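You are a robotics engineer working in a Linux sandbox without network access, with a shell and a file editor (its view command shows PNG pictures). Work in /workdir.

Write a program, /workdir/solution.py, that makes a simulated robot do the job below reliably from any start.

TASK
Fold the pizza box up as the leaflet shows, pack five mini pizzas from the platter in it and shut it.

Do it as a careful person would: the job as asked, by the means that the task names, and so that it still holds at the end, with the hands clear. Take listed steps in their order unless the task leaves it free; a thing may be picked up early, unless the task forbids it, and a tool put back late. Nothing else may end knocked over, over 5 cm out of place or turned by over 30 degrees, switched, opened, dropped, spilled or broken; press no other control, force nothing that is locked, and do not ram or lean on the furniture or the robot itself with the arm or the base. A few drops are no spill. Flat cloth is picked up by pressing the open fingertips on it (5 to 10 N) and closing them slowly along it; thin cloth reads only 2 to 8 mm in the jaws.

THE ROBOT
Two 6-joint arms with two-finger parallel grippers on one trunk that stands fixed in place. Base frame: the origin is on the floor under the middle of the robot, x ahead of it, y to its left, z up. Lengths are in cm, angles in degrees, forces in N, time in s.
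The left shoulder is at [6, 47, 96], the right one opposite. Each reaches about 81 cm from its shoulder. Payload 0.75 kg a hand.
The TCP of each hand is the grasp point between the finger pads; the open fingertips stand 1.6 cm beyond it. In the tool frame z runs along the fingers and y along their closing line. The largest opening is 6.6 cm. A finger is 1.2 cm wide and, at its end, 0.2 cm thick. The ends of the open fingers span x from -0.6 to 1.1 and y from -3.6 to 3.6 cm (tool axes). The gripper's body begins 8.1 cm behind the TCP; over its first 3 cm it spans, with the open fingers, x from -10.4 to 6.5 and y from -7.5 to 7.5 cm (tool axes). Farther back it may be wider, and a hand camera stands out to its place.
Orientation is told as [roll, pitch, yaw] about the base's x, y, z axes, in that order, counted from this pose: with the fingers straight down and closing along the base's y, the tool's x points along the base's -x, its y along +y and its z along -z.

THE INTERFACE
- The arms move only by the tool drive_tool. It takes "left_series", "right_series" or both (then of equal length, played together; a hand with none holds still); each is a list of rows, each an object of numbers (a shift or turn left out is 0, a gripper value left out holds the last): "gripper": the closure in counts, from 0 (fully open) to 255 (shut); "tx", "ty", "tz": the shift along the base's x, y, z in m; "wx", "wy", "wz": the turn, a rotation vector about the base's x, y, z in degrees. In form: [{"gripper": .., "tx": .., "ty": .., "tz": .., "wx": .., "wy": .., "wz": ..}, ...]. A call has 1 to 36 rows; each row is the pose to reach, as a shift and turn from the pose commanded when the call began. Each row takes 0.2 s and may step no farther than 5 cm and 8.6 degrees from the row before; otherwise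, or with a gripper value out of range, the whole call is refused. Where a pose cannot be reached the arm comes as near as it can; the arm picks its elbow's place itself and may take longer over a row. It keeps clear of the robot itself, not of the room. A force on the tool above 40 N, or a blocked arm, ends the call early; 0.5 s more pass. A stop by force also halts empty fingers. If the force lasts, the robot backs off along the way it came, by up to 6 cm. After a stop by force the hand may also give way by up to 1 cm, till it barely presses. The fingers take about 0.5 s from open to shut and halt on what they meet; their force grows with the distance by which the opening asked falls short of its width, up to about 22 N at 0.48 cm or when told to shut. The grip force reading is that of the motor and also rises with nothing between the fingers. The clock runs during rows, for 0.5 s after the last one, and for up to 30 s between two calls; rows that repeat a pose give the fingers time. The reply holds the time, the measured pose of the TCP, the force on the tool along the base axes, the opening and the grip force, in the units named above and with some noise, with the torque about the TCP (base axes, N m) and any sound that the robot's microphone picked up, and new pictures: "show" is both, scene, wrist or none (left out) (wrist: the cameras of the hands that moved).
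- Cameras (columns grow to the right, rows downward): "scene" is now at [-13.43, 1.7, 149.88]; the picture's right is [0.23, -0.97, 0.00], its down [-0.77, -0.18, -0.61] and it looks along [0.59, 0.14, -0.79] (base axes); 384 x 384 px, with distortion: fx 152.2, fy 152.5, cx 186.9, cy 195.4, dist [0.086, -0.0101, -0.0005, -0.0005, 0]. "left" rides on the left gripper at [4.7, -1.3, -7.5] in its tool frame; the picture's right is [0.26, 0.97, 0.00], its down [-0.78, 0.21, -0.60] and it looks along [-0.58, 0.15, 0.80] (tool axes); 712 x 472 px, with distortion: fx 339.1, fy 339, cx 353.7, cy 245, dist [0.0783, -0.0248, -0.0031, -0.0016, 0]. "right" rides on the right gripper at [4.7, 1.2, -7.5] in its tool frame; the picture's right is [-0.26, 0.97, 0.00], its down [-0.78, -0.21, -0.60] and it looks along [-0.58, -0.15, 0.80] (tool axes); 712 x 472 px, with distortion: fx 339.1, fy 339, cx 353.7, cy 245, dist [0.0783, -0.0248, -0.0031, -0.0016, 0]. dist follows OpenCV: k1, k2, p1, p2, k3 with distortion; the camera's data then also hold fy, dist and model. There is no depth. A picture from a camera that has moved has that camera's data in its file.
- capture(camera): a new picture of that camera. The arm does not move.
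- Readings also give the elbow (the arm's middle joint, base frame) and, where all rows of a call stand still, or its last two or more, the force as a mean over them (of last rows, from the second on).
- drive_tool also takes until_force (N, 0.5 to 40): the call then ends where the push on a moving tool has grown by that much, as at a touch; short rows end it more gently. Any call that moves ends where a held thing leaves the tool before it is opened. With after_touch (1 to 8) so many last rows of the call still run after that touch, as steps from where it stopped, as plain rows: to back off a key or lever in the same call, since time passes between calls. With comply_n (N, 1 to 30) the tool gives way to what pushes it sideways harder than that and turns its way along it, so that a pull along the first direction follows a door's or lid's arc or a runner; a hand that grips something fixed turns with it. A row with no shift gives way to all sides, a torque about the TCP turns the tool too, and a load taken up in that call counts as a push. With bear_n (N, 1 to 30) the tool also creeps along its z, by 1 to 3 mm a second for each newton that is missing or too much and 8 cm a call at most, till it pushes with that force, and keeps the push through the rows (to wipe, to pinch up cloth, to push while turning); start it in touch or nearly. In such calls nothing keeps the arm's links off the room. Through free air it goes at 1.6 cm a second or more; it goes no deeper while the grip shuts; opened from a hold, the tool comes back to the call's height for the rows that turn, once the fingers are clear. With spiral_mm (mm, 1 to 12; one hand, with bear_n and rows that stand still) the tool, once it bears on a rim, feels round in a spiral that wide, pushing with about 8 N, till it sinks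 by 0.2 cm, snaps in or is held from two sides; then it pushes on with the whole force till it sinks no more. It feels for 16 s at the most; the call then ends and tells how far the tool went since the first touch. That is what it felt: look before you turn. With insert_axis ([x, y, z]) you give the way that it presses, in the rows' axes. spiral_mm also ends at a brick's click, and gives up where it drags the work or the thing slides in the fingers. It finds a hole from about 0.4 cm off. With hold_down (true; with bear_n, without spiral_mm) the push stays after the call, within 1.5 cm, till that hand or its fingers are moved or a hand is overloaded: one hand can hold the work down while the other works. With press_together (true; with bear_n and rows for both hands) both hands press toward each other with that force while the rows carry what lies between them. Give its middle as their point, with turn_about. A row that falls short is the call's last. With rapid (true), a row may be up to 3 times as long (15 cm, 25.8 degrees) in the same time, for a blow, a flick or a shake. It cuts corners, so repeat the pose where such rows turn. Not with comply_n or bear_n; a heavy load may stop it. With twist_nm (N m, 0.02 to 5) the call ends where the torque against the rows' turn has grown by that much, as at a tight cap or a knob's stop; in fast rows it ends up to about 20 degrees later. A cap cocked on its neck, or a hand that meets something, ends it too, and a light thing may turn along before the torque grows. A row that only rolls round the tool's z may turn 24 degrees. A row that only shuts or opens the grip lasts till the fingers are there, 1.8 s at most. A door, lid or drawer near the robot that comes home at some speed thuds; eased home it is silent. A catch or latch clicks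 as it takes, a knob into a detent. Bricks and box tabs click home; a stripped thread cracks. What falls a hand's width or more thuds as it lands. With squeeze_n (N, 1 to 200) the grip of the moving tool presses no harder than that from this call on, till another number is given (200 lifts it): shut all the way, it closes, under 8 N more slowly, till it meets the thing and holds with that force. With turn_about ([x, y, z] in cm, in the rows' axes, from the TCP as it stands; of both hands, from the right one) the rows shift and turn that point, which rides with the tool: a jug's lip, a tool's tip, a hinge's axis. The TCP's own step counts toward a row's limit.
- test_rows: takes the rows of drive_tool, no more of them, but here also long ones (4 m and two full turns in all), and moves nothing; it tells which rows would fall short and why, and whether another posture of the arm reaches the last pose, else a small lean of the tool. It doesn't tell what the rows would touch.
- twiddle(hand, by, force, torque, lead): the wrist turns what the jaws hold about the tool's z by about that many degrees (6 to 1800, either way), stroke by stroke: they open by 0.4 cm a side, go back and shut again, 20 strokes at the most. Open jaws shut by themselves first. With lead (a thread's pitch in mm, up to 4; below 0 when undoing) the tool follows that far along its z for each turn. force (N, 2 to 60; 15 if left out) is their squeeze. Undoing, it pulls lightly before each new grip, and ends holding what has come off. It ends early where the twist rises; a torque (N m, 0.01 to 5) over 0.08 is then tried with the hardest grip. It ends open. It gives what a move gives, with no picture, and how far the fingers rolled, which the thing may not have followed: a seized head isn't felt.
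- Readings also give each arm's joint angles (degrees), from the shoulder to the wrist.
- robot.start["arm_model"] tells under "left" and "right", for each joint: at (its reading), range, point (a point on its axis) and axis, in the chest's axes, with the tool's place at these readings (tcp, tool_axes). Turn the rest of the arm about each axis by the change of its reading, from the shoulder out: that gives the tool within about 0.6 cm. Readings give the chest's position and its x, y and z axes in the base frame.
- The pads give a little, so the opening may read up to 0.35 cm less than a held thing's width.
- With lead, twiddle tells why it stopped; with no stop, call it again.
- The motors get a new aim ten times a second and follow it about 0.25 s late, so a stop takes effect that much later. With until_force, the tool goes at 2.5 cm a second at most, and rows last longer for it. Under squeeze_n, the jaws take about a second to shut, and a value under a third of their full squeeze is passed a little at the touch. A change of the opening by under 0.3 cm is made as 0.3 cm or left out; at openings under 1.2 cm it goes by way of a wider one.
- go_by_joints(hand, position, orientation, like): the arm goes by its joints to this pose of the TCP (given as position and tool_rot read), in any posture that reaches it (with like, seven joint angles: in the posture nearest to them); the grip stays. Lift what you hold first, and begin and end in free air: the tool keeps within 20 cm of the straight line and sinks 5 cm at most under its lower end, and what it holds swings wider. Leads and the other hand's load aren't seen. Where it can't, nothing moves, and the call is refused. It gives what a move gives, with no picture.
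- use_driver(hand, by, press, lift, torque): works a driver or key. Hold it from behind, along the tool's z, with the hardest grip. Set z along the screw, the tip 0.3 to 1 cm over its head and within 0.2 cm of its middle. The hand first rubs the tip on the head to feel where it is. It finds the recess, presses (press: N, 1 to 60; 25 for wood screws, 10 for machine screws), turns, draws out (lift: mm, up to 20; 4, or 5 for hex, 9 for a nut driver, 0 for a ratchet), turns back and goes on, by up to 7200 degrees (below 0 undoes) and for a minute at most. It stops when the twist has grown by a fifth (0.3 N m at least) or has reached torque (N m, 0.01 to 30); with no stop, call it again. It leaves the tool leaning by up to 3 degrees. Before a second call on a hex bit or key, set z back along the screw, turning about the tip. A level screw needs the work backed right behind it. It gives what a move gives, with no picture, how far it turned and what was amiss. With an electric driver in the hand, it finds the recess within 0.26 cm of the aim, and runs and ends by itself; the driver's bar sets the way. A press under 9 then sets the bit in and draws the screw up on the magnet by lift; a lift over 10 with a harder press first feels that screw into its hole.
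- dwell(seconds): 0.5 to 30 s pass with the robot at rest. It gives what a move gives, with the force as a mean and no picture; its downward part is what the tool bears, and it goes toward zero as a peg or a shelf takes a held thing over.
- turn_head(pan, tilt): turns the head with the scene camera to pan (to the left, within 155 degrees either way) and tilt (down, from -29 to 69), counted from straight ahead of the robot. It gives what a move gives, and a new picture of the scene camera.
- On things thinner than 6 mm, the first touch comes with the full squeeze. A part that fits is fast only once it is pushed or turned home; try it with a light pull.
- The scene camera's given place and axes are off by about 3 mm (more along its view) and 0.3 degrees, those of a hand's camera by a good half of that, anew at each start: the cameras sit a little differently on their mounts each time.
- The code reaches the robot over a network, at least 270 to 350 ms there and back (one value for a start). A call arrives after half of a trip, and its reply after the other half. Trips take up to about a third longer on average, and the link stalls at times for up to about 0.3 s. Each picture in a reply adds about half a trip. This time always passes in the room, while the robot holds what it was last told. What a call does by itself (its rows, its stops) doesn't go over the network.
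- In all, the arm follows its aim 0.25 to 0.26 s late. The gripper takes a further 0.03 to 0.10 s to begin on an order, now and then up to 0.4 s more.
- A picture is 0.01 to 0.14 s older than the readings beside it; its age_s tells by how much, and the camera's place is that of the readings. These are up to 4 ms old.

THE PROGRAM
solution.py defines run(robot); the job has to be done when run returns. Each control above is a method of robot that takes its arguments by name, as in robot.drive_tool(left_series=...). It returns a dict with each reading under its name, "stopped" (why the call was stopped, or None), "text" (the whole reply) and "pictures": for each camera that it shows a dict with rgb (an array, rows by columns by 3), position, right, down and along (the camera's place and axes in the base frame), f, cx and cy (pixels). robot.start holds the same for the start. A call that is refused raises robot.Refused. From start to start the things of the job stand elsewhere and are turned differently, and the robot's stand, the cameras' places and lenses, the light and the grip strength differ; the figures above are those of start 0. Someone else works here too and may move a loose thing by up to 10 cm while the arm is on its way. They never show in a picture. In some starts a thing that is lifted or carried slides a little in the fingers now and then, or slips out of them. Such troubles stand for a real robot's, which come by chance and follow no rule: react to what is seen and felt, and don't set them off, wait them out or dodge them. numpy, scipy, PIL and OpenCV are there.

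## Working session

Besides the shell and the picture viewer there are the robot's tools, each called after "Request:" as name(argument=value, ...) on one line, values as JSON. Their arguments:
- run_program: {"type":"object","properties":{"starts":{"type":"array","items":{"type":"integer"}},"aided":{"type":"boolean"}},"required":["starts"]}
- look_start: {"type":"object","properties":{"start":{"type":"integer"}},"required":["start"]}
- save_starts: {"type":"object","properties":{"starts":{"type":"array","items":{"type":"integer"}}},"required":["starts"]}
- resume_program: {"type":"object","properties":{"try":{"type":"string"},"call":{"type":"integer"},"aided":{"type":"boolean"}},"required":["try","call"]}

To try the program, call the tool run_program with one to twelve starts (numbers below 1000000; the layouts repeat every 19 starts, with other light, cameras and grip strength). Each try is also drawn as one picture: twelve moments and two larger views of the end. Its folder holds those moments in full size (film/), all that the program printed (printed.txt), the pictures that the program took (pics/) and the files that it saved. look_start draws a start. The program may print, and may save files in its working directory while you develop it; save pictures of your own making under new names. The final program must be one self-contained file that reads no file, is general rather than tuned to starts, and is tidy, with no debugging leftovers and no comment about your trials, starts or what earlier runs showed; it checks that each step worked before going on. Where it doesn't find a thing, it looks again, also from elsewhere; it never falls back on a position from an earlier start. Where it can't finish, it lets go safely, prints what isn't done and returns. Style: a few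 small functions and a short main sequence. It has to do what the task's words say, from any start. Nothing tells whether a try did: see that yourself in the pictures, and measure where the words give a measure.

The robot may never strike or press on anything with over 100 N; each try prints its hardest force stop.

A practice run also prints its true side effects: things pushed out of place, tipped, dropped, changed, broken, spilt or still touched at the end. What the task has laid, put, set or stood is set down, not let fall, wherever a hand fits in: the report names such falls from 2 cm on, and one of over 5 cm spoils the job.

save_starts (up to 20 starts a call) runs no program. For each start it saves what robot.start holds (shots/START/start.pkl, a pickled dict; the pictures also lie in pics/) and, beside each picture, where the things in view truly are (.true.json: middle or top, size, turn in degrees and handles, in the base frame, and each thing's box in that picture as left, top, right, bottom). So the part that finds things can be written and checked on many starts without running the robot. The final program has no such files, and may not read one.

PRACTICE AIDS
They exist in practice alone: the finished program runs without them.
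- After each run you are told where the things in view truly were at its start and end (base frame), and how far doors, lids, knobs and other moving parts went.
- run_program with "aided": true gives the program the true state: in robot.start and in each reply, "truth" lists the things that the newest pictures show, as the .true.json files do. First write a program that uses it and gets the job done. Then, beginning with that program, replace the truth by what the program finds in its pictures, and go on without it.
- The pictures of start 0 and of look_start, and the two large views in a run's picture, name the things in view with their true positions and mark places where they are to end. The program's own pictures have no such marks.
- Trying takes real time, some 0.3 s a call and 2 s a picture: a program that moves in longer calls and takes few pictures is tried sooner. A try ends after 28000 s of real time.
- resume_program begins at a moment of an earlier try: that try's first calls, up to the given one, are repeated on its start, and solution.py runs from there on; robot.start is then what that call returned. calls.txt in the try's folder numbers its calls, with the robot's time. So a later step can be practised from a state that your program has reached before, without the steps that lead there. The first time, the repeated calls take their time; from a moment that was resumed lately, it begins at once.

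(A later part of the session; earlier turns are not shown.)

```bash
cd /workdir; cat src/c_moves.py
```

```text
# ---------------------------------------------------------------- movements
# A pose is (TCP, tool axes, gap of the jaws, push of the fingertips), in the box's own axes.
# A movement is a list of stages. The hand flies to its first pose and then goes in straight lines.

SKIN = CARD / 2
WALL = 5.1
ROLL_AT = 5.0
PAD_GIVE = 0.008
ACROSS, FORWARD = flat((1, 0)), flat((0, -1))
BETWEEN_TIPS = np.array([0.3, 0, TIP])
FLAPS = {'side-': ((-9.65, 5), FORWARD, 4.8), 'side+': ((9.65, 7), FORWARD, 4.8), 'front': ((0, -10.16), ACROSS, 10.04),
         'inner': ((0, -15.64), ACROSS, 4.56), 'flap': ((0, 34.3), ACROSS, 4.1),
         'wing-': ((-9.2, 26), FORWARD, 3.95), 'wing+': ((9.2, 26), FORWARD, 3.95)}


def stage(*poses, step=1.0, turn=5.0, **options):
    return poses, step, turn, options


def pose(point, axes, spot, gap, push=NO_PUSH):
    """The pose that puts a spot of the tool at a point."""
    return point - axes @ spot, axes, gap, push


def jaws(out, along, rise, lean):
    """Tool axes that close along out, raised by rise, with the fingers leaning toward along; and the side of the outer finger."""
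    (c, s), (lean_c, lean_s) = cos_sin(rise), cos_sin(lean)
    closing, fingers = out * c + UP * s, (out * s - UP * c) * lean_c + along * lean_s
    outer = 1 if np.cross(closing, fingers) @ along < 0 else -1
    return np.array([np.cross(outer * closing, fingers), outer * closing, fingers]).T, outer


def lowest(axes, gap, sides=(-1, 1)):
    """The lowest spot of the fingertips."""
    corners = np.array([(x, side * (gap / 2 + y), TIP) for x in (-0.2, 0.8) for y in (0, 0.25) for side in sides])
    height = corners @ axes[2]
    return corners[height < height.min() + 0.03].mean(0)


def pad(gap, side, lean):
    """The spot at the end of one finger's pad."""
    return BETWEEN_TIPS + [np.clip(lean / 10, -0.5, 0.5), side * gap / 2, 0]


def flap(name):
    """Where a crease is worked, the directions outward and along it, and the length of its flap."""
    crease, along, length = FLAPS[name]
    return flat(crease) + UP * SKIN, flat(PANELS[name][2]), along, length


def wall_axes(out, angle):
    """The directions up a wall that is folded by angle, and away from its outer face."""
    c, s = cos_sin(angle)
    return out * c + UP * s, out * s - UP * c


def folded(name, point, **angles):
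    return Box((0, 0, 0), 0, angles).point(name, point)


def spring_back(angle):
    """About where a crease comes to rest after it was folded so far."""
    return 0.56 * (angle - 10)


def pressing(point, axes, force, away=UP * 8):
    """Press on a point with shut fingers; then leave."""
    def at(shift, push=NO_PUSH):
        return pose(point + shift, axes, lowest(axes, 0), 0, push)

    return [stage(at(UP * 6.5), at(UP * 0.7), at(UP * 0), at(UP * 0, -UP * force)),
            stage(at(UP * 0), at(UP * 0.7), at(away), step=2)]


def dragging(points, axes, force=11):
    """Press open fingertips on the card and slide them, and the card with them, along a row of points."""
    def at(point, lift, push=NO_PUSH):
        return pose(point + UP * (CARD + lift), axes, lowest(axes, OPEN), OPEN, push)

    first, last = points[0], points[-1]
    slide = [at(b, 0, force * (0.6 * unit(b - a) - UP)) for a, b in zip(points, points[1:])]
    return [stage(at(first, 8), at(first, 0.7), at(first, 0), at(first, 0, -UP * force)),
            stage(*slide, *slide[-1:] * 2, step=1.2),
            stage(at(last, 0, -UP * force), at(last, 0), at(last, 0.7), at(last, 8), step=2)]


def shoving(points, axes):
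    """Slide shut fingertips over the table along a row of points, pushing the card's edge ahead of them."""
    def at(point, lift, push=NO_PUSH):
        return pose(point + UP * lift, axes, lowest(axes, 0), 0, push)

    first, last = points[0], points[-1]
    slide = [at(b, 0, 6 * (0.7 * unit(b - a) - UP)) for a, b in zip(points, points[1:])]
    return [stage(at(first, 8), at(first, 0.7), at(first, 0), at(first, 0, -UP * 6)),
            stage(*slide, *slide[-1:] * 2, at(last, 0), at(last - unit(last - points[-2]) * 0.7, 0.5), at(last, 8), step=1.2)]


def nicking(name, lean, squeeze):
    """Break the crease of a flap that lies flat: one fingertip holds the card down, the other pad lifts the edge by friction."""
    crease, out, along, length = flap(name)
    behind = 6.15 - length

    def at(a, press, short=0.0, gap=None, lift=0.0):
        edge = np.array([behind, -SKIN]) + np.dot((length, SKIN), wall_axes(np.array([1, 0, 0]), a))[::2]
        axes, outer = jaws(out, along, heading(edge), lean)
        gap = gap or np.linalg.norm(edge) - 0.1
        point = crease - out * (behind + 0.1) + UP * (SKIN + lift - PAD_GIVE * press)
        return pose(point, axes, lowest(axes, gap, [-outer]), gap - short, -UP * press - out * np.interp(a, [0, 8], [4, 9]) * (short > 0))

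    return [stage(*[at(0, 0, 0, OPEN, lift) for lift in (7, 1, 0)], at(0, 7, 0, OPEN), *[at(0, 7)] * 3),
            stage(*[at(0, press) for press in (13, 19, 24)], *[at(a, 24, 1.3) for a in (0, 0, 0, 1.5, 3, 4.5)], squeeze_n=10),
            stage(*[at(a, 24, 1.3) for a in steps(4.5, 40, 2)], squeeze_n=squeeze),
            stage(*[at(40, 6, 0, OPEN)] * 3, at(40, 0, 0, OPEN, 0.5), at(40, 0, 0, OPEN, 6), squeeze_n=200)]


def curl_path(length, angle, top, steepest=36):
    """One fingertip stays on the card behind a crease while the other pad sweeps the flap up to top.

    Gives how far behind the crease, and the rise of the closing line, the gap and the flap's angle along the way.
    """
    def face(radius, a):
        c, s = cos_sin(a)
        return np.array([behind + radius * c + SKIN * s, radius * s - SKIN * c - SKIN])

    def rise_for(edge, depth):
        return heading(edge) - np.degrees(np.arcsin(min(depth / np.linalg.norm(edge), 1)))

    behind = min(6.15 - length * cos_sin(angle)[0] - SKIN * cos_sin(angle)[1], length + 0.5)
    rise = max(-2.5, rise_for(face(length, angle), max(length - behind * cos_sin(steepest)[1], 0.8)))
    depth, path, radius = face(length, angle) @ cos_sin(rise + 90), [], None
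    for a in np.arange(angle, top + 0.5, 4):
        if radius is None:
            rise = max(rise, rise_for(face(length, a), depth))
            if rise > steepest and a - steepest < 58:
                break
            rise = min(rise, steepest)
            gap = face(length, a) @ cos_sin(rise)
            radius = behind * cos_sin(rise)[1] if a - rise > 90 else None
        if radius is not None:
            rise, gap = heading(face(radius, a)), np.linalg.norm(face(radius, a))
            if face(length, a) @ cos_sin(rise) < 0.3:
                break
        path.append((rise, gap, a))
    return behind, path


def curling(name, angle, top, lean):
    """Fold a flap farther with one hand, which holds the card down as it does so."""
    crease, out, along, length = flap(name)
    behind, path = curl_path(length, max(angle, 0), top)

    def at(rise, gap, lift=0.0, press=0.0, squeeze=0.0):
        axes, outer = jaws(out, along, rise, lean)
        return pose(crease - out * (behind + 0.1) + UP * (SKIN + lift), axes, lowest(axes, gap, [-outer]), gap - squeeze,
                    -UP * press - out * 5 * (squeeze > 0))

    first, (last, gap, end) = path[0][0], path[-1]
    sweep = [at(rise, gap - 0.1, 0, 28, 0.8 if a - rise < 45 else 0.35) for rise, gap, a in path]
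    leave = max(last, 22) if end - last > 90 else last
    return [stage(at(first, OPEN, 7), at(first, OPEN, 1), at(first, OPEN), at(first, OPEN, 0, 7), *[at(first, path[0][1] - 0.1, 0, 7)] * 3),
            stage(at(first, path[0][1] - 0.1, 0, 28), *sweep[:1] * 3, squeeze_n=10),
            stage(*sweep[1:], squeeze_n=10 if path[0][2] - first < 45 else 200),
            stage(*[at(r, g, 0, 6) for r, g in np.linspace((last, gap), (leave, OPEN), 5)], at(leave, OPEN, 0.5), at(leave, OPEN, 6), squeeze_n=200)]


def stroking(name, angle, top, lean, slant=5, preload=6, stiffness=1.0):
    """Get one pad under the raised edge of a wall, and push the wall over to top."""
    crease, out, along, length = flap(name)
    axes, outer = jaws(out, along, -slant, lean)

    def at(point, push=NO_PUSH):
        return pose(point, axes, pad(OPEN, outer, lean), OPEN, push)

    def edge(a):
        return crease + np.dot((length, SKIN), wall_axes(out, a))

    def tip(a):
        depth = np.interp(a, [50, 85], [min(edge(angle)[2] - 0.05, 1.2), 1.2])
        return edge(a) - depth * (UP + out * np.tan(np.radians(slant)) if a < 90 - slant else wall_axes(out, a)[0])

    def pushing(a):
        amounts = np.interp(a, [35, 70], [preload, 0]), stiffness * np.interp(a - angle, [0, 15, 145], [0, 3.5, 10])
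        return at(tip(a), -np.dot(amounts, wall_axes(out, a)))

    near = tip(angle) + out * 0.7
    back = [tip(a) + wall_axes(out, a)[1] * 0.3 for a in np.linspace(top, max(spring_back(top) - 11, 60), 5)[1:]]
    return [stage(at(flat(near) + UP * (near[2] + 7)), at(near + UP), at(near), at(tip(angle)), *[pushing(angle)] * 2),
            stage(*map(pushing, (angle + 2, *steps(angle + 2, top, 8), top))),
            stage(*map(at, back), at(back[-1] + UP * 5), step=1.5)]


def tucking_ear(side, end, wall, angle, top, lean):
    """Swing the ear at one end of a raised side inward with one fingertip; the other finger stays outside the side."""
    up_wall, off_wall = wall_axes(ACROSS * side, wall)
    ahead = -FORWARD * end
    crease = np.array([side * 9.65, end * 9.83, SKIN]) + up_wall * 2.7
    axes, outer = jaws(ACROSS * side, -ahead, 0, lean)

    def at(a, off=0.0, lift=0.0):
        c, s = cos_sin(a)
        off += SKIN + np.interp(a, [0, 60, 90, 140], [0.9, 0.8, 0.5, 0.25])
        point = crease + (ahead * c - off_wall * s) * 3.9 + (ahead * s + off_wall * c) * off
        gap = np.clip((crease - point) @ off_wall + 0.7, 0, OPEN)
        return pose(point + UP * lift, axes, pad(gap, -outer, 0), gap)

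    rest = top / 2 - 5
    return [stage(at(angle, 1, 5), at(angle, 1)),
            stage(at(angle), *map(at, steps(angle, top, 10)), at(top), at(top)),
            stage(*[at(a, 0.3) for a in steps(top, rest, 20)], at(rest, 0.5, 5), step=1.5)]


def clamping(side, lean):
    """Grip a side, pause while its ear springs forward, and hold it a little past upright; then let it go."""
    def at(out, height, gap, wall=88, press=0):
        return pose([side * (9.65 + out), 4, height], jaws(ACROSS * side, FORWARD, wall - 90, lean)[0], BETWEEN_TIPS, gap, -UP * press)

    return [stage(at(0.8, 8, 5), at(0.8, 1.3, 5), at(0.4, 1.3, 3), at(0.1, 1.3, 1.5), *[at(0.05, 1.3, 0)] * 6,
                  *[at(0, 1.3, 0, 90)] * 3, at(-0.05, 1.3, 0, 92.5, 6)),
            stage(at(0, 1.3, 0, 90), at(0, 1.3, 2), *[at(0.75, 1.3, 5)] * 2, at(0.75, 8.3, 5), step=1.5)]


def rolling(wall, roll, lean):
    """Stand the front wall up and fold its inner part level over the ears; then crease the narrow top hard, and go on down."""
    def over(wall, roll, slant, lever=3.56, force=5.0, off=None, shift=NO_PUSH):
        off, top = np.interp(roll, [0, 100], [0.3, 0]) if off is None else off, min(max(roll / 2, roll - 12), 96)
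        point = folded('inner', [ROLL_AT, -15.64 - lever, -SKIN - off], front=wall, top=top, inner=roll - top)
        axes, outer = jaws(FORWARD, ACROSS, -slant, lean)
        clear = np.interp(roll, [82, 84], [0.25, 0]) - (point - flap('front')[0]) @ wall_axes(FORWARD, wall)[1]
        gap = np.clip(clear / cos_sin(wall + slant)[1], np.interp(wall, [50, 80], [0, 4.4]) if roll < 83 else 0, OPEN)
        return pose(point + shift, axes, pad(gap, -outer, lean), gap, -wall_axes(FORWARD, wall + roll)[1] * force)

    wall, behind = (max(wall - 20, 25), FORWARD * 3.5) if roll < 45 else (wall, UP * 1.5)
    inward = [over(90, 84, 27, lever) for lever in steps(3.56, 1.6, 0.35)]
    outward = [over(90, *way) for way in np.linspace((108, 25, 1.6, 9), (130, 15, 3.5, 5), 7)]
    return [stage(*[over(wall, roll, 27, 2.8, 0, 0.5, shift) for shift in (behind + UP * 5, behind, NO_PUSH)],
                  *[over(a, roll, 27, 3.56, 2, 0.4) for a in np.linspace(wall, 88, 4)[1:]]),
            stage(*[over(88, a, 27) for a in (25, 40, 55, 70) if a > roll], over(88, max(roll, 82), 27), step=0.6),
            stage(*inward, *[over(90, a, 26, 1.6, 10) for a in (*steps(84, 108, 4), 108, 108)], *outward, step=0.6)]


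def seating(lean):
    """Pinch the front's two walls together, which drags the tabs over the base; then ease the grip and draw the walls down.

    Too hard a grip binds the inner wall on the ears and too light a one leaves the tabs beside their slots, so there are several tries.
    """
    def astride(height, slant=0, span=1, gap=0, press=0):
        axes, outer = jaws(FORWARD, ACROSS, -slant, lean)
        point = [ROLL_AT, -10.2 + (5 - height) * np.tan(np.radians(min(slant, 0))), height]
        return pose(point, axes, pad(span, outer, lean), gap, -UP * press)

    stages = []
    for height, grip in ((2.6, 12), (2.3, 9), (3.0, 15), (2.3, 7)):
        pinch = (1.7, 5, 3, 3), (1.6, -12, 3.2, 3.2), (1.6, -12, 3, 0), (1.9, -6, 2.2, 0), (height,)
        push = np.linspace((height, 0), (height, 18), 12), np.linspace((height, 18), (height - 0.4, 18), 20)
        stages += [stage(*[astride(*p) for p in pinch for _ in range(4)], step=0.4, turn=3, squeeze_n=200),
                   stage(*[astride(height)] * 3, squeeze_n=grip),
                   stage(*[astride(h, press=force) for h, force in np.vstack(push)])]
    return stages + [stage(astride(2.2), *[astride(2.2, 0, 1.6, 3)] * 3, astride(8, 0, 1.6, 3), squeeze_n=200)]


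def raising_lid(angle, lean, top=85):
    """Take the lid by its near wing, bring it upright to break the crease of the back wall, and ease it back."""
    def at(a, gap, shift=NO_PUSH):
        axes, _ = jaws(-ACROSS, FORWARD, 0, lean - np.interp(a, [20, 85], [0, 28]))
        return pose(folded('lid', [-9.15, 27, 2.2], back=a) + shift, axes, [0.3, 0, 1.0], gap)

    rest = top / 2 - 5
    return [stage(at(angle, 3.5, UP * 6), at(angle, 3.5)),
            stage(*[at(angle, 0)] * 5, squeeze_n=10),
            stage(*[at(a, 0) for a in (*steps(angle, top, 7), top, top, *steps(top, rest, 9))], step=1.5),
            stage(*[at(rest, 3)] * 3, at(rest, 3, FORWARD * 5 + UP * 6), step=1.5, squeeze_n=200)]


def swinging_lid(back, lid, azimuth):
    """Push the lid up from behind with shut fingers and over to 130, then to 158 degrees; then leave."""
    axes = pointing(azimuth, 40)

    def at(a, behind=0.0, lift=0.0):
        wall = min(a - lid, 86)
        point = folded('lid', [0, np.interp(a, [60, 120], [32.8, 31]), -0.2], back=wall, lid=a - wall)
        return pose(point + [0, behind, lift], axes, [np.interp(a, [100, 140], [-0.2, 0.8]), 0, TIP], 0)

    start = back + lid
    return [stage(at(start, 5, 4), at(start, 4, -1.5), at(start, 0.5, -1), *map(at, steps(start, 130, 5)), step=1.5),
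            stage(*map(at, steps(130, 158, 5)), step=1.5),
            stage(at(158, 3, 3), step=1.5)]


def backing(azimuth):
    """Set shut fingers behind the back wall, so that the box cannot slide; then leave."""
    def at(v, height):
        return pose([0, v, height], pointing(azimuth, 8), [-0.25, 0, TIP], 0)

    return [stage(at(15, 10), at(12, 3.6), at(10.3, 3.6)), stage(at(13, 4), at(14, 12), step=1.5)]


def tucking_flap(start, angle, lean):
    """Take the half shut lid over by its flap; then bend the flap in behind the front wall and down."""
    axes, outer = jaws(-FORWARD, ACROSS, 40, lean)

    def at(lid, a, force=0, off=0.0, shift=NO_PUSH):
        point = folded('flap', [0, 36.8, -SKIN - off], back=88, lid=lid - 88, flap=a)
        return pose(point + shift, axes, pad(5.5, -outer, lean), 5.5, -FORWARD * force)

    way = (160, 75, 1), (161, 88, 2), (162, 100, 3), (166, 102, 3), (170, 102, 3), (173, 100, 3), (173, 75, 0)
    return [stage(at(start, angle, 0, 0.5, FORWARD * 3 - 6 * axes[:, 2]), at(start, angle, 0, 0.5, -3 * axes[:, 2]), at(start, angle, 0, 0.5), at(start, angle), at(158, angle + 10)),
            stage(*[at(*w) for w in way for _ in range(3)], step=0.3, turn=2),
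            stage(at(173, 75, 0, 0, FORWARD * 3 + UP * 5), step=1.5)]


def moving_pizza(source, grip, target, release):
    """Take a pizza by its rim, carry it just over the wall and set it down."""
    def at(middle, axes, gap, height=None):
        return pose(middle if height is None else flat(middle) + UP * height, axes, [0.3, 0, 1.35], gap)

    high = WALL + 2
    return [stage(at(source, grip, OPEN, source[2] + 5), *[at(source, grip, OPEN)] * 2, step=1.2),
            stage(*[at(source, grip, 0)] * 6, squeeze_n=4.5),
            stage(at(source, grip, 0, high), at(target, release, 0, high), step=2),
            stage(at(target, release, 0, target[2] + 1), *[at(target, release, 0)] * 2, step=1.5),
            stage(*[at(target, release, 6)] * 3, at(target, release, 6, high + 2), step=1.5, squeeze_n=200)]
```

```bash
cd /workdir; cat src/a_arm.py
```

```text
"""Fold a pizza box from its flat blank, pack five mini pizzas in it and shut it.

Lengths are in cm, forces in N, angles in degrees; joint vectors are in radians.
The box's own axes are u (across), v (from the front wall to the lid) and z (up).
"""
import cv2
import numpy as np
from scipy.optimize import least_squares
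from scipy.spatial.transform import Rotation

UP = np.array([0.0, 0.0, 1.0])
NO_PUSH = np.zeros(3)


class Trouble(Exception):
    """A step did not go as planned."""


class OutOfReach(Trouble):
    """An arm cannot follow a movement."""


# ---------------------------------------------------------------- rotations

def rz(a):
    c, s = np.cos(a), np.sin(a)
    return np.array([[c, -s, 0], [s, c, 0], [0, 0, 1.0]])


def ry(a):
    c, s = np.cos(a), np.sin(a)
    return np.array([[c, 0, s], [0, 1.0, 0], [-s, 0, c]])


def rotvec(turn):
    return Rotation.from_matrix(turn).as_rotvec()


def rotation(vector):
    return Rotation.from_rotvec(vector).as_matrix()


def cos_sin(degrees):
    return np.cos(np.radians(degrees)), np.sin(np.radians(degrees))


def heading(v):
    return np.degrees(np.arctan2(v[1], v[0]))


def wrapped(degrees):
    return (degrees + 180) % 360 - 180


def steps(first, last, size):
    """Values after first, up to last, no more than size apart."""
    return np.linspace(first, last, int(abs(last - first) / size) + 2)[1:]


# ---------------------------------------------------------------- the arms

DOWN = np.diag([-1.0, 1.0, -1.0])
OPEN = 6.6
TIP = 1.6
UPPER_ARM, FOREARM, HAND, ELBOW_BEND = 30.594, 30.0, 19.97, np.radians(11.31)
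LIMITS = np.radians([[-175, 175], [-104, 70], [26, 178], [-175, 175], [-105, 126], [-175, 175]])
GIVE = np.radians([0.75, 0.15, 0.15, 0.8, 0.4, 0.0]) / 100
FINGER_BALLS = (0.15, 1.1, 0.5), (0.4, 0, 0.8), (0.7, -1.6, 1.15), (0.9, -3.6, 1.7), (0.7, -6.0, 2.3)
BODY_BALLS = ([(0, y, -9.5, 2.4) for y in (-5.8, -3, 0, 3, 5.8)] + [(0, 0, z, 3.3) for z in (-12.5, -16, -20)]
              + [(-8.0, 0, -11.3, 3.0), (-4.5, 0, -12.3, 1.6), (5.2, 1.2, -8.3, 1.5), (3, 1.0, -9.5, 1.3)])
ERROR_SIZE = np.r_[np.radians([1, 1, 1, 2.5, 2.5, 2.5]), [0.2] * 3, np.radians([0.2, 0.2, 0.2, 0.1, 0.5])]


def pointing(azimuth, tilt, roll=0.0):
    """Tool axes with the fingers leaning by tilt from straight down toward azimuth."""
    return rz(np.radians(azimuth)) @ ry(-np.radians(tilt)) @ rz(np.radians(roll)) @ DOWN


class Arm:
    """Kinematics of one arm, with the errors of its readings and the sag of its soft joints.

    error holds six joint offsets, the shift and turn of the hand camera, and two bends under weight.
    """

    def __init__(self, name, reply):
        self.name, self.sign = name, 1.0 if name == 'right' else -1.0
        self.shoulder = np.array([6.0, -47.0 * self.sign, 96.0])
        self.error, self.softness, self.lags = np.zeros(14), np.ones((2, 6)), []
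        self.gap = OPEN
        self.read(reply)
        self.halt()

    def read(self, reply):
        rough = np.radians(np.delete(reply[self.name + '_joint angles'], 2))
        axes = Rotation.from_euler('xyz', reply[self.name + '_tool_rot'], degrees=True).as_matrix() @ DOWN
        fine = self.inverse(np.array(reply[self.name + '_position']), axes, rough)
        self.q = rough if fine is None or np.abs(fine - rough).max() > 0.02 else fine
        self.width = reply[self.name + '_grip_width']

    def halt(self):
        """Take the present place as the goal; the commanded pose is then known only roughly."""
        self.goal, self.way, self.push, self.adrift = self.q.copy(), np.zeros(6), NO_PUSH, True
        self.command = self.forward(self.q + self.lead(self.q))

    def chain(self, q):
        """TCP, tool axes, and the axis and place of each joint."""
        s = self.sign
        waist = rz(s * q[0])
        elbow = self.shoulder + waist @ ry(q[1] + ELBOW_BEND)[:, 2] * UPPER_ARM
        fore = waist @ ry(q[1] + q[2])
        wrist = elbow + fore[:, 2] * FOREARM
        rolled = fore @ rz(s * q[3])
        axes = rolled @ ry(q[4]) @ rz(s * q[5])
        hinges = np.array([s * UP, waist[:, 1], waist[:, 1], s * fore[:, 2], rolled[:, 1], s * axes[:, 2]])
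        return wrist + axes[:, 2] * HAND, axes, hinges, np.array([self.shoulder] * 2 + [elbow] + [wrist] * 3)

    def forward(self, q):
        return self.chain(q)[:2]

    def inverse(self, p, axes, near):
        w = p - axes[:, 2] * HAND - self.shoulder
        span = np.linalg.norm(w)
        if span > UPPER_ARM + FOREARM - 0.05:
            return None
        waist = np.arctan2(w[1], w[0])
        elbow = np.arccos(np.clip((span ** 2 - UPPER_ARM ** 2 - FOREARM ** 2) / (2 * UPPER_ARM * FOREARM), -1, 1))
        upper = np.arctan2(np.hypot(w[0], w[1]), w[2]) - np.arctan2(FOREARM * np.sin(elbow), UPPER_ARM + FOREARM * np.cos(elbow))
        m = (rz(waist) @ ry(upper + elbow)).T @ axes
        rolls, pitch = np.arctan2([m[1, 2], m[2, 1]], [m[0, 2], -m[2, 0]]), np.arccos(np.clip(m[2, 2], -1, 1))
        postures = []
        for flip in (0, 1):
            a, b = self.sign * ((rolls + flip * np.pi + np.pi) % (2 * np.pi) - np.pi)
            postures.append(np.array([self.sign * waist, upper - ELBOW_BEND, elbow + ELBOW_BEND, a, pitch * (1 - 2 * flip), b]))
        return postures[0] if near is None else min(postures, key=lambda q: np.abs(q - near).sum())

    def balls(self, q, gap):
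        """Balls (x, y, z, radius) that roughly fill the hand and the forearm."""
        p, axes, _, places = self.chain(q)
        hand = np.array([(0.3, side * (gap / 2 + y), z, r) for side in (-1, 1) for y, z, r in FINGER_BALLS] + BODY_BALLS) * [1, self.sign, 1, 1]
        return np.vstack([np.c_[p + hand[:, :3] @ axes.T, hand[:, 3]], np.c_[np.linspace(places[3], places[2], 8), np.full(8, 3.0)]])

    def clearance(self, plan, other):
        """How near the rows of a plan bring this arm to the other one."""
        mine, others = np.vstack([self.balls(q, gap) for q, gap, _ in plan])[:, None], other.balls(other.goal, other.gap)
        return (np.linalg.norm(mine[..., :3] - others[:, :3], axis=-1) - mine[..., 3] - others[:, 3]).min()

    def weight(self, q):
        """Torque of the arm's own weight at each joint, in N m."""
        _, axes, hinges, places = self.chain(q)
        torque = np.zeros(6)
        for mass, centre, joints in ((0.8, (places[1] + places[2]) / 2, 2), (0.9, places[2] * 0.45 + places[3] * 0.55, 3),
                                     (0.75, places[3] + axes[:, 2] * 8, 6)):
            arm = centre - places
            torque[:joints] += mass * 0.0981 * (hinges[:, 1] * arm[:, 0] - hinges[:, 0] * arm[:, 1])[:joints]
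        return torque

    def offset(self, q):
        """True joint angles less their readings."""
        torque = self.weight(q)
        return self.error[:6] + [0, 0, self.error[12] * (torque[2] - 3.3), 0, self.error[13] * torque[4], 0]

    def pose(self, q):
        """The true TCP and tool axes at the readings q."""
        return self.forward(q + self.offset(q))

    def solve(self, p, axes, near=None):
        """The readings at which the tool truly has this pose."""
        q = self.inverse(p, axes, near)
        if q is None or np.any(q < LIMITS[:, 0]) or np.any(q > LIMITS[:, 1]):
            raise OutOfReach('the %s hand cannot reach %s' % (self.name, np.round(p)))
        return q - self.offset(q)

    def camera(self, picture, q):
        """The true axes and place of the hand camera in a picture taken at the readings q."""
        (p0, axes0), (p1, axes1), (axes, eye) = self.forward(q), self.pose(q), camera_of(picture)
        return axes1 @ rotation(self.error[9:12]) @ axes0.T @ axes, p1 + axes1 @ (axes0.T @ (eye - p0) + self.error[6:9])

    def sag_and_friction(self, q):
        torque = self.weight(q)
        return np.radians([-0.148 * torque * [0, 1, 1, 0, 0, 0],
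                           self.way * (np.abs(torque) * [0, 0.112, 0.125, 0, 0, 0] + [0.1, 0, 0, 0.2, 0.19, 0.2])])

    def lead(self, q):
        """How far the command has to run ahead for the joints to come to rest at q."""
        return (self.sag_and_friction(q) * self.softness).sum(0)

    def strain(self, q, push):
        """The further lead that makes the fingertips push with this force."""
        p, axes, hinges, places = self.chain(q)
        return GIVE * (np.cross(hinges, p + axes[:, 2] * TIP - places) @ push)

    def learn_softness(self):
        """Refit the sag and friction of shoulder and elbow from a free move that has just ended."""
        self.lags.append((self.sag_and_friction(self.goal), self.inverse(*self.command, self.goal) - self.q))
        for j in (1, 2):
            model = np.array([parts[:, j] for parts, _ in self.lags]) / np.radians(0.2)
            found = np.array([lag[j] for _, lag in self.lags]) / np.radians(0.2)
            self.softness[:, j] = np.linalg.solve(model.T @ model + 25 * np.eye(2), model.T @ found + 25)

    def aim(self, q, gap, push):
        """Make q the goal; gives the pose and gap to command for it."""
        strain = self.strain(q, push)
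        moved = q + strain - self.goal - self.strain(self.goal, self.push)
        self.way = np.clip(self.way + moved / np.radians(0.12), -1, 1)
        if push[2] < -9:
            self.way[1:3] = np.sign(strain[1:3])
        self.goal, self.push, self.gap = q, push, gap
        return (*self.forward(q + self.lead(q) + strain), self.gap)

    def line(self, row, poses, step=1.0, turn=5.0):
        """A plan of rows (joints, gap, push) from a row along straight lines through poses (TCP, axes, gap, push)."""
        q, _, push0 = row
        (p0, axes0), plan = self.pose(q), []
        for p, axes, gap, push in poses:
            spin = rotvec(axes @ axes0.T)
            count = max(np.linalg.norm(p - p0) / step, np.linalg.norm(push - push0) / 8, np.degrees(np.linalg.norm(spin)) / turn)
            for s in np.linspace(0, 1, int(count - 0.02) + 2)[1:]:
                before, q = q, self.solve(p0 + (p - p0) * s, rotation(spin * s) @ axes0, q)
                if np.abs(q - before).max() > 0.5:
                    raise OutOfReach('the %s wrist would flip near %s' % (self.name, np.round(p)))
                plan.append((q, gap, push0 + (push - push0) * s))
            p0, axes0, push0 = p, axes, push
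        return plan

    def swing(self, q1, gap):
        """A plan of rows that turns all joints evenly to q1, in a low arch."""
        q0 = self.goal
        poses = [self.forward(q0 + (q1 - q0) * s) for s in np.linspace(0, 1, 11)]
        count = 10 * max(max(np.linalg.norm(a[0] - b[0]) / 2.8, np.degrees(np.linalg.norm(rotvec(a[1] @ b[1].T))) / 6)
                         for a, b in zip(poses, poses[1:]))
        arch = np.array([0, -min(0.006 * count, 0.06), 0, 0, 0, 0])
        return [(q0 + (q1 - q0) * s + arch * np.sin(np.pi * s), gap, NO_PUSH) for s in np.linspace(0, 1, int(count) + 2)[1:]]


class Rig:
    """Sends plans to the robot and keeps track of what each arm was told."""

    def __init__(self, robot):
        self.robot, self.heard = robot, ''
        self.arms = self.left, self.right = Arm('left', robot.start), Arm('right', robot.start)

    def call(self, control, **arguments):
        try:
            reply = control(**arguments)
        except self.robot.Refused as refusal:
            for arm in self.arms:
                arm.halt()
            raise Trouble(refusal) from None
        for arm in self.arms:
            arm.read(reply)
        self.heard += ''.join(line for line in reply['text'].split('\n') if line.startswith('heard'))
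        return reply

    def restate(self, arm, like):
        """Command the arm's pose anew, in full, after the robot has changed it."""
        p, axes = arm.command
        self.call(self.robot.go_by_joints, hand=arm.name, position=p.tolist(), like=np.insert(np.degrees(like), 2, 0).tolist(),
                  orientation=Rotation.from_matrix(axes @ DOWN).as_euler('xyz', degrees=True).tolist())
        arm.adrift = False

    def fly(self, arm, q, gap):
        """Go through free air to the joints q."""
        self.play(arm, arm.swing(q, gap))
        if arm.adrift or np.abs(arm.q - q).max() > 0.35:
            self.restate(arm, q)

    def play(self, arm, plan, **options):
        """Play a plan of one arm; gives the last reply. Card that springs from the fingers is no reason to give up."""
        rows = self.spaced(arm.command, [arm.aim(*row) for row in plan])
        for _ in range(len(rows) // 36 + 8):
            reply = self.call(self.robot.drive_tool, **{arm.name + '_series': [self.row(arm, *row) for row in rows[:36]]}, **options)
            stop = reply['stopped']
            if stop and 'left the tool' not in stop:
                for each in self.arms:
                    each.halt()
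                raise Trouble(stop)
            done = min(int(stop.split('row ')[1].split()[0]) if stop else 36, len(rows))
            arm.command, rows = rows[done - 1][:2], rows[done:]
            arm.adrift |= 'out of reach' in reply['text']
            for each in self.arms if stop else ():
                self.restate(each, each.q)
            if not rows:
                return reply
        raise Trouble('the move kept being stopped')

    @staticmethod
    def spaced(was, rows):
        """The poses to command, with more put in where one row would step too far."""
        spaced = []
        for p, axes, gap in rows:
            shift, spin = p - was[0], rotvec(axes @ was[1].T)
            count = int(max(np.linalg.norm(shift) / 4.8, np.linalg.norm(spin) / 0.145))
            spaced += [(was[0] + shift * s, rotation(spin * s) @ was[1], gap) for s in np.linspace(0, 1, count + 2)[1:]]
            was = p, axes
        return spaced

    @staticmethod
    def row(arm, p, axes, gap):
        values = np.clip(255 * (1 - gap / OPEN), 0, 255), *(p - arm.command[0]) / 100, *np.degrees(rotvec(axes @ arm.command[1].T))
        return dict(zip(('gripper', 'tx', 'ty', 'tz', 'wx', 'wy', 'wz'), map(float, values)))
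```

```bash
cd /workdir; cat dev/harness.py; cat dev/mk.sh; cat dev/t_scan.py; cat dev/mk_bench.py; cat tmp/views.py
```

```text
# ================================================================ DEV HARNESS
import pickle, traceback, sys
np.set_printoptions(precision=2, suppress=True, linewidth=200)
SHORT = {'left side': 'side-', 'right side': 'side+', 'left front ear': 'front ear-', 'right front ear': 'front ear+', 'left back ear': 'back ear-', 'right back ear': 'back ear+',
         'front wall': 'front', 'wall top': 'top', 'inner wall': 'inner', 'back wall': 'back', 'lid': 'lid', 'lid flap': 'flap', 'left lid wing': 'wing-', 'right lid wing': 'wing+'}
def _ab(n): return n.replace('front ear', 'fe').replace('back ear', 'be')
_plain_run = run
_out = []
def print(*a, **k):
    import builtins
    if not _out: _out.append(open('dev.txt', 'w'))
    builtins.print(*a, file=_out[0], flush=True)
    if str(a[0]).startswith(('END', 'Stopped', 'Traceback')): builtins.print(*a)
def run(robot):
    log = Log(robot, LIMIT); base = RESUME[1] if RESUME else 0; last = {}
    put0 = log.put
    def put(name, kw, rep):
        last['rep'] = rep; put0(name, kw, rep)
        if rep.get('stopped') or 'heard' in rep.get('text', '') or 'out of reach' in rep.get('text', ''):
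            print('  #%d %s' % (base + log.n - 1, rep.get('stopped') or ''), *[l[:120] for l in rep['text'].split('\n') if 'heard' in l or 'out of reach' in l])
    log.put = put
    def truth():
        T = last['rep'].get('truth') or []
        b = [np.array([*t['centre'][:2], t['yaw']]) for t in T if t['name'] == 'pizza box']
        return (b[0] if b else None), {SHORT[t['name'][10:]]: t['now'] for t in T if t['name'][10:] in SHORT}
    def state(bench):
        return dict(arms=[dict(vars(a)) for a in bench.rig.arms], heard=bench.rig.heard, todo=[bench.todo[a] for a in bench.rig.arms],
                    boxes=[b and (b.place, b.yaw, b.angles) for b in (bench.box, bench.home)], guesses=bench.guesses, step=last.get('step'),
                    more={k: v for k, v in vars(bench).items() if k not in ('robot', 'rig', 'left', 'right', 'box', 'home', 'guesses', 'todo')})
    def save(bench): pickle.dump(state(bench), open('st_%03d.pkl' % (base + log.n - 1), 'wb'))
    def show(bench, what):
        b, a = truth(); box = bench.box
        err = '' if b is None else 'err %.2f %.2f %.1f' % (*(box.place[:2] - b[:2]), wrapped(box.yaw - b[2]))
        pairs = ['%s %.0f/%s' % (_ab(n), v, '%.0f' % a[n] if n in a else '?') for n, v in box.angles.items()
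                 if n in last.get('unsure', ()) or abs(v - a.get(n, v)) > 4]
        print('#%d %.0fs %s (%.1f %.1f %.0f) %s %s | %s' % (base + log.n - 1, last.get('clock', 0), what, *box.place[:2], box.yaw, err, last.get('fit', ''), ' '.join(pairs)), flush=True)
        last['fit'] = ''
    def caller(): return [f.name for f in traceback.extract_stack()[:-2] if f.name not in ('<lambda>', 'insist')][-1]
    look0, search0, track0, insist0, calib0, fit0 = Bench.look, Bench.search, track, Bench.insist, calibrate, fit_arms
    def look(self, *a, **k):
        last['unsure'] = [n for g in self.guesses for n in g]
        log.note = dict(look=state(self), args=(a[0].name, a[1:]))
        try: return look0(self, *a, **k)
        finally: last['clock'] = last['rep'].get('clock', 0); show(self, caller()); save(self)
    def search(self, *a, **k):
        try: return search0(self, *a, **k)
        finally: show(self, 'search')
    def tracked(*a, **k):
        f = track0(*a, **k); last['fit'] = last.get('fit', '') + '[%d %.2f]' % (f.count, f.agreement); return f
    def calib(bench, arms):
        try: calib0(bench, arms)
        finally:
            show(bench, 'calibrated z %.2f' % bench.box.place[2]); save(bench)
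            for a in arms: print('   ', a.name, np.degrees(a.error[:6]), a.error[6:9], np.degrees(a.error[9:]), a.softness[:, 1:3].ravel())
    def fitted(arms, sights, touches, box):
        before = [round(float((p + R @ lowest(R, 0))[2] - last['bench'].box.place[2] - CARD), 2) for p, R in (a.pose(q) for a, q in touches)]
        r = fit0(arms, sights, touches, box); print('    misfit', ' '.join('%s%.1f' % (s[0].name[0], m) for s, m in zip(sights + touches, r[1])), before); return r
    Bench.look, Bench.search = look, search; globals().update(track=tracked, calibrate=calib, fit_arms=fitted)
    init0 = Bench.__init__
    def init(self, robot):
        init0(self, robot); last['bench'] = self
        if RESUME:
            s = pickle.load(open(RESUME[0] + '/st_%03d.pkl' % RESUME[1], 'rb'))
            for a, d, t in zip(self.rig.arms, s['arms'], s['todo']): vars(a).update(d); self.todo[a] = t
            self.box, self.home = [b and Box(*b) for b in s['boxes']]; self.guesses, self.rig.heard = s['guesses'], s['heard']; vars(self).update(s['more'])
    Bench.__init__ = init
    names = [s.__name__ for s in STEPS]
    first = names.index(RESUME[2]) if RESUME else 0
    def wrap(step):
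        def go(bench):
            last['step'] = step.__name__; save(bench); print('== %s at #%d' % (step.__name__, base + log.n - 1), flush=True); step(bench)
        go.__name__ = step.__name__; return go
    globals()['STEPS'] = [wrap(s) for s in STEPS[first:names.index(UNTIL) + 1 if UNTIL else None]]
    try: _plain_run(log)
    except Exception: print(traceback.format_exc())
    r = log.capture(camera='scene'); b, a = truth()
    print('END', b, ' '.join('%s %.0f' % (_ab(n), v) for n, v in a.items()))
#!/bin/bash
# dev/mk.sh [UNTIL-step|-] [run call step]   |  dev/mk.sh plain
cd /workdir
cat src/[a-e]_*.py > solution.py
[ "$1" = plain ] && exit
U=None; [ -n "$1" ] && [ "$1" != - ] && U="'$1'"
R=None; [ -n "$2" ] && R="('$(ls -d /workdir/runs/$2* | tail -1)', $3, '$4')"
{ echo; cat dev/logrobot.py; echo "LIMIT, UNTIL, RESUME = ${LIMIT:-4500}, $U, $R"; cat dev/harness.py; [ -n "$EXTRA" ] && cat $EXTRA; } >> solution.py
python3 -c "import solution" && echo built
"""t_scan.py [old]: benchmark of track on logged looks"""
from newlib import *
if 'old' in sys.argv: exec(open('/workdir/tmp/b_see_old.py').read())
from multiprocessing import Pool
import os; cv2.setNumThreads(1)
pat=os.environ.get('PAT','')
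def one(f):
    out=[]
    for run,n,pic,axes,eye,b,guesses,ta,tb in pickle.load(open(f,'rb')):
        if not any(guesses): continue
        view=View(pic,axes,eye); box=Box(*b); t=time.time()
        fits=[track(view,box.but(angles={k:g[k][0] for k in g}),{k:g[k][1:] for k in g}) for g in guesses]
        fit=max(fits,key=lambda f:f.count)
        errs={k:(fit.box.angles[k],ta[k]) for g in guesses for k in g if k in ta and len(g)<5 or k in ta and k in('front','top','inner') and any(k in g for g in guesses)}
        out.append((run,n,fit.good,errs,time.time()-t,fit.count,fit.agreement))
    return out
if __name__=='__main__':
    R=sum(Pool(2).map(one,sorted(glob.glob('/workdir/tmp/looks_%s*'%pat))),[])
    e=np.array([abs(a-b) for r in R if r[2] for a,b in r[3].values()])
    print(len(R),'looks, good',sum(r[2] for r in R),'mean time %.2f'%np.mean([r[4] for r in R]),'errs>4,8,15:',[(e>k).sum() for k in (4,8,15)],'of',len(e))
    print('; '.join('%s#%d %s'%(r[0][2]+'_'+r[0][9:],r[1],' '.join('%s %.0f/%.0f'%(k,a,b) for k,(a,b) in r[3].items() if abs(a-b)>8)) for r in R if r[2] and any(abs(a-b)>8 for a,b in r[3].values())))
"""mk_bench.py RUN[:BASE]...: gather first views of looks with unsure creases into tmp/looks_*.pkl"""
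from t_look import *
for arg in sys.argv[1:]:
    run,_,base=arg.partition(':'); os.environ['BASE']=base or '0'; out=[]; known={}
    for n,view,box,guesses,ta,tb in looks(run):
        known.update(ta)
        unsure={k for g in guesses for k in g}
        fix={k:v for k,v in known.items() if k not in unsure and abs(box.angles[k]-v)>8 and k in ta}
        out.append((run,n,view.picture,view.axes,view.eye,(box.place,box.yaw,{**box.angles,**fix}),guesses,ta,tb))
    pickle.dump(out,open('/workdir/tmp/looks_%s.pkl'%run,'wb')); print(run,len(out))
import sys,pickle; sys.path.insert(0,'/workdir')
from solution import *
S=pickle.load(open('shots/3/start.pkl','rb')); box=Box([41.5,7,74],0)
def masks(arm,target,dist,tilt,swing,name,angs,base):
    az=heading(target-box.local(arm.shoulder))+swing
    p,R,_,_=box.hand(pose(target,pointing(az,tilt),[-2,0,dist],OPEN))
    try: q=arm.solve(p,R)
    except OutOfReach: return None
    pic=S['pictures'][arm.name]; q0=Arm(arm.name,S).q; p0,R0=arm.forward(q0); ax,eye=camera_of(pic)
    v=View(pic,R@R0.T@ax,p+R@R0.T@(eye-p0)); free=v.layers[...,2]>0.5
    out=[]
    for a in angs:
        b=box.but(angles={**base,name:a}); fr=b.frames(); m=np.zeros(free.shape,np.uint8)
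        for i,o in enumerate(OUTLINES):
            rim=(o[:,None]+EDGES[i][:,None]*np.linspace(0,0.9,10)[:,None]).reshape(-1,2)
            cv2.fillPoly(m,[np.round(v.project(carry(fr,[i]*len(rim),np.c_[rim,np.zeros(len(rim))])).clip(-9999,9999)).astype(np.int32)],1)
        out.append((m>0)&free)
    n=len(visible_edges(v,box)[0])
    return np.round(np.degrees(q)),[int((out[i]^out[i+1]).sum()/(angs[i+1]-angs[i])) for i in range(len(angs)-1)],min(int((out[i]^out[j]).sum()) for i in range(len(angs)) for j in range(i+2,len(angs))),n
L=Arm('left',S); angs=[0,8,16,29,42,58,74,90]
for name in ('side+','wing+'):
    t=flap(name)[0]
    for dist,tilt,swing in ((18,20,0),(18,20,-30),(18,20,-50),(18,30,-50),(18,10,-50),(18,20,-70),(18,20,-90),(18,0,-90),(18,0,-130),(18,10,-130)):
        print(name,dist,tilt,swing,masks(L,t,dist,tilt,swing,name,angs,{}))
for name in ('side-','wing-','flap'): print(name,masks(L,flap(name)[0],18,20,0,name,angs,{}))
```

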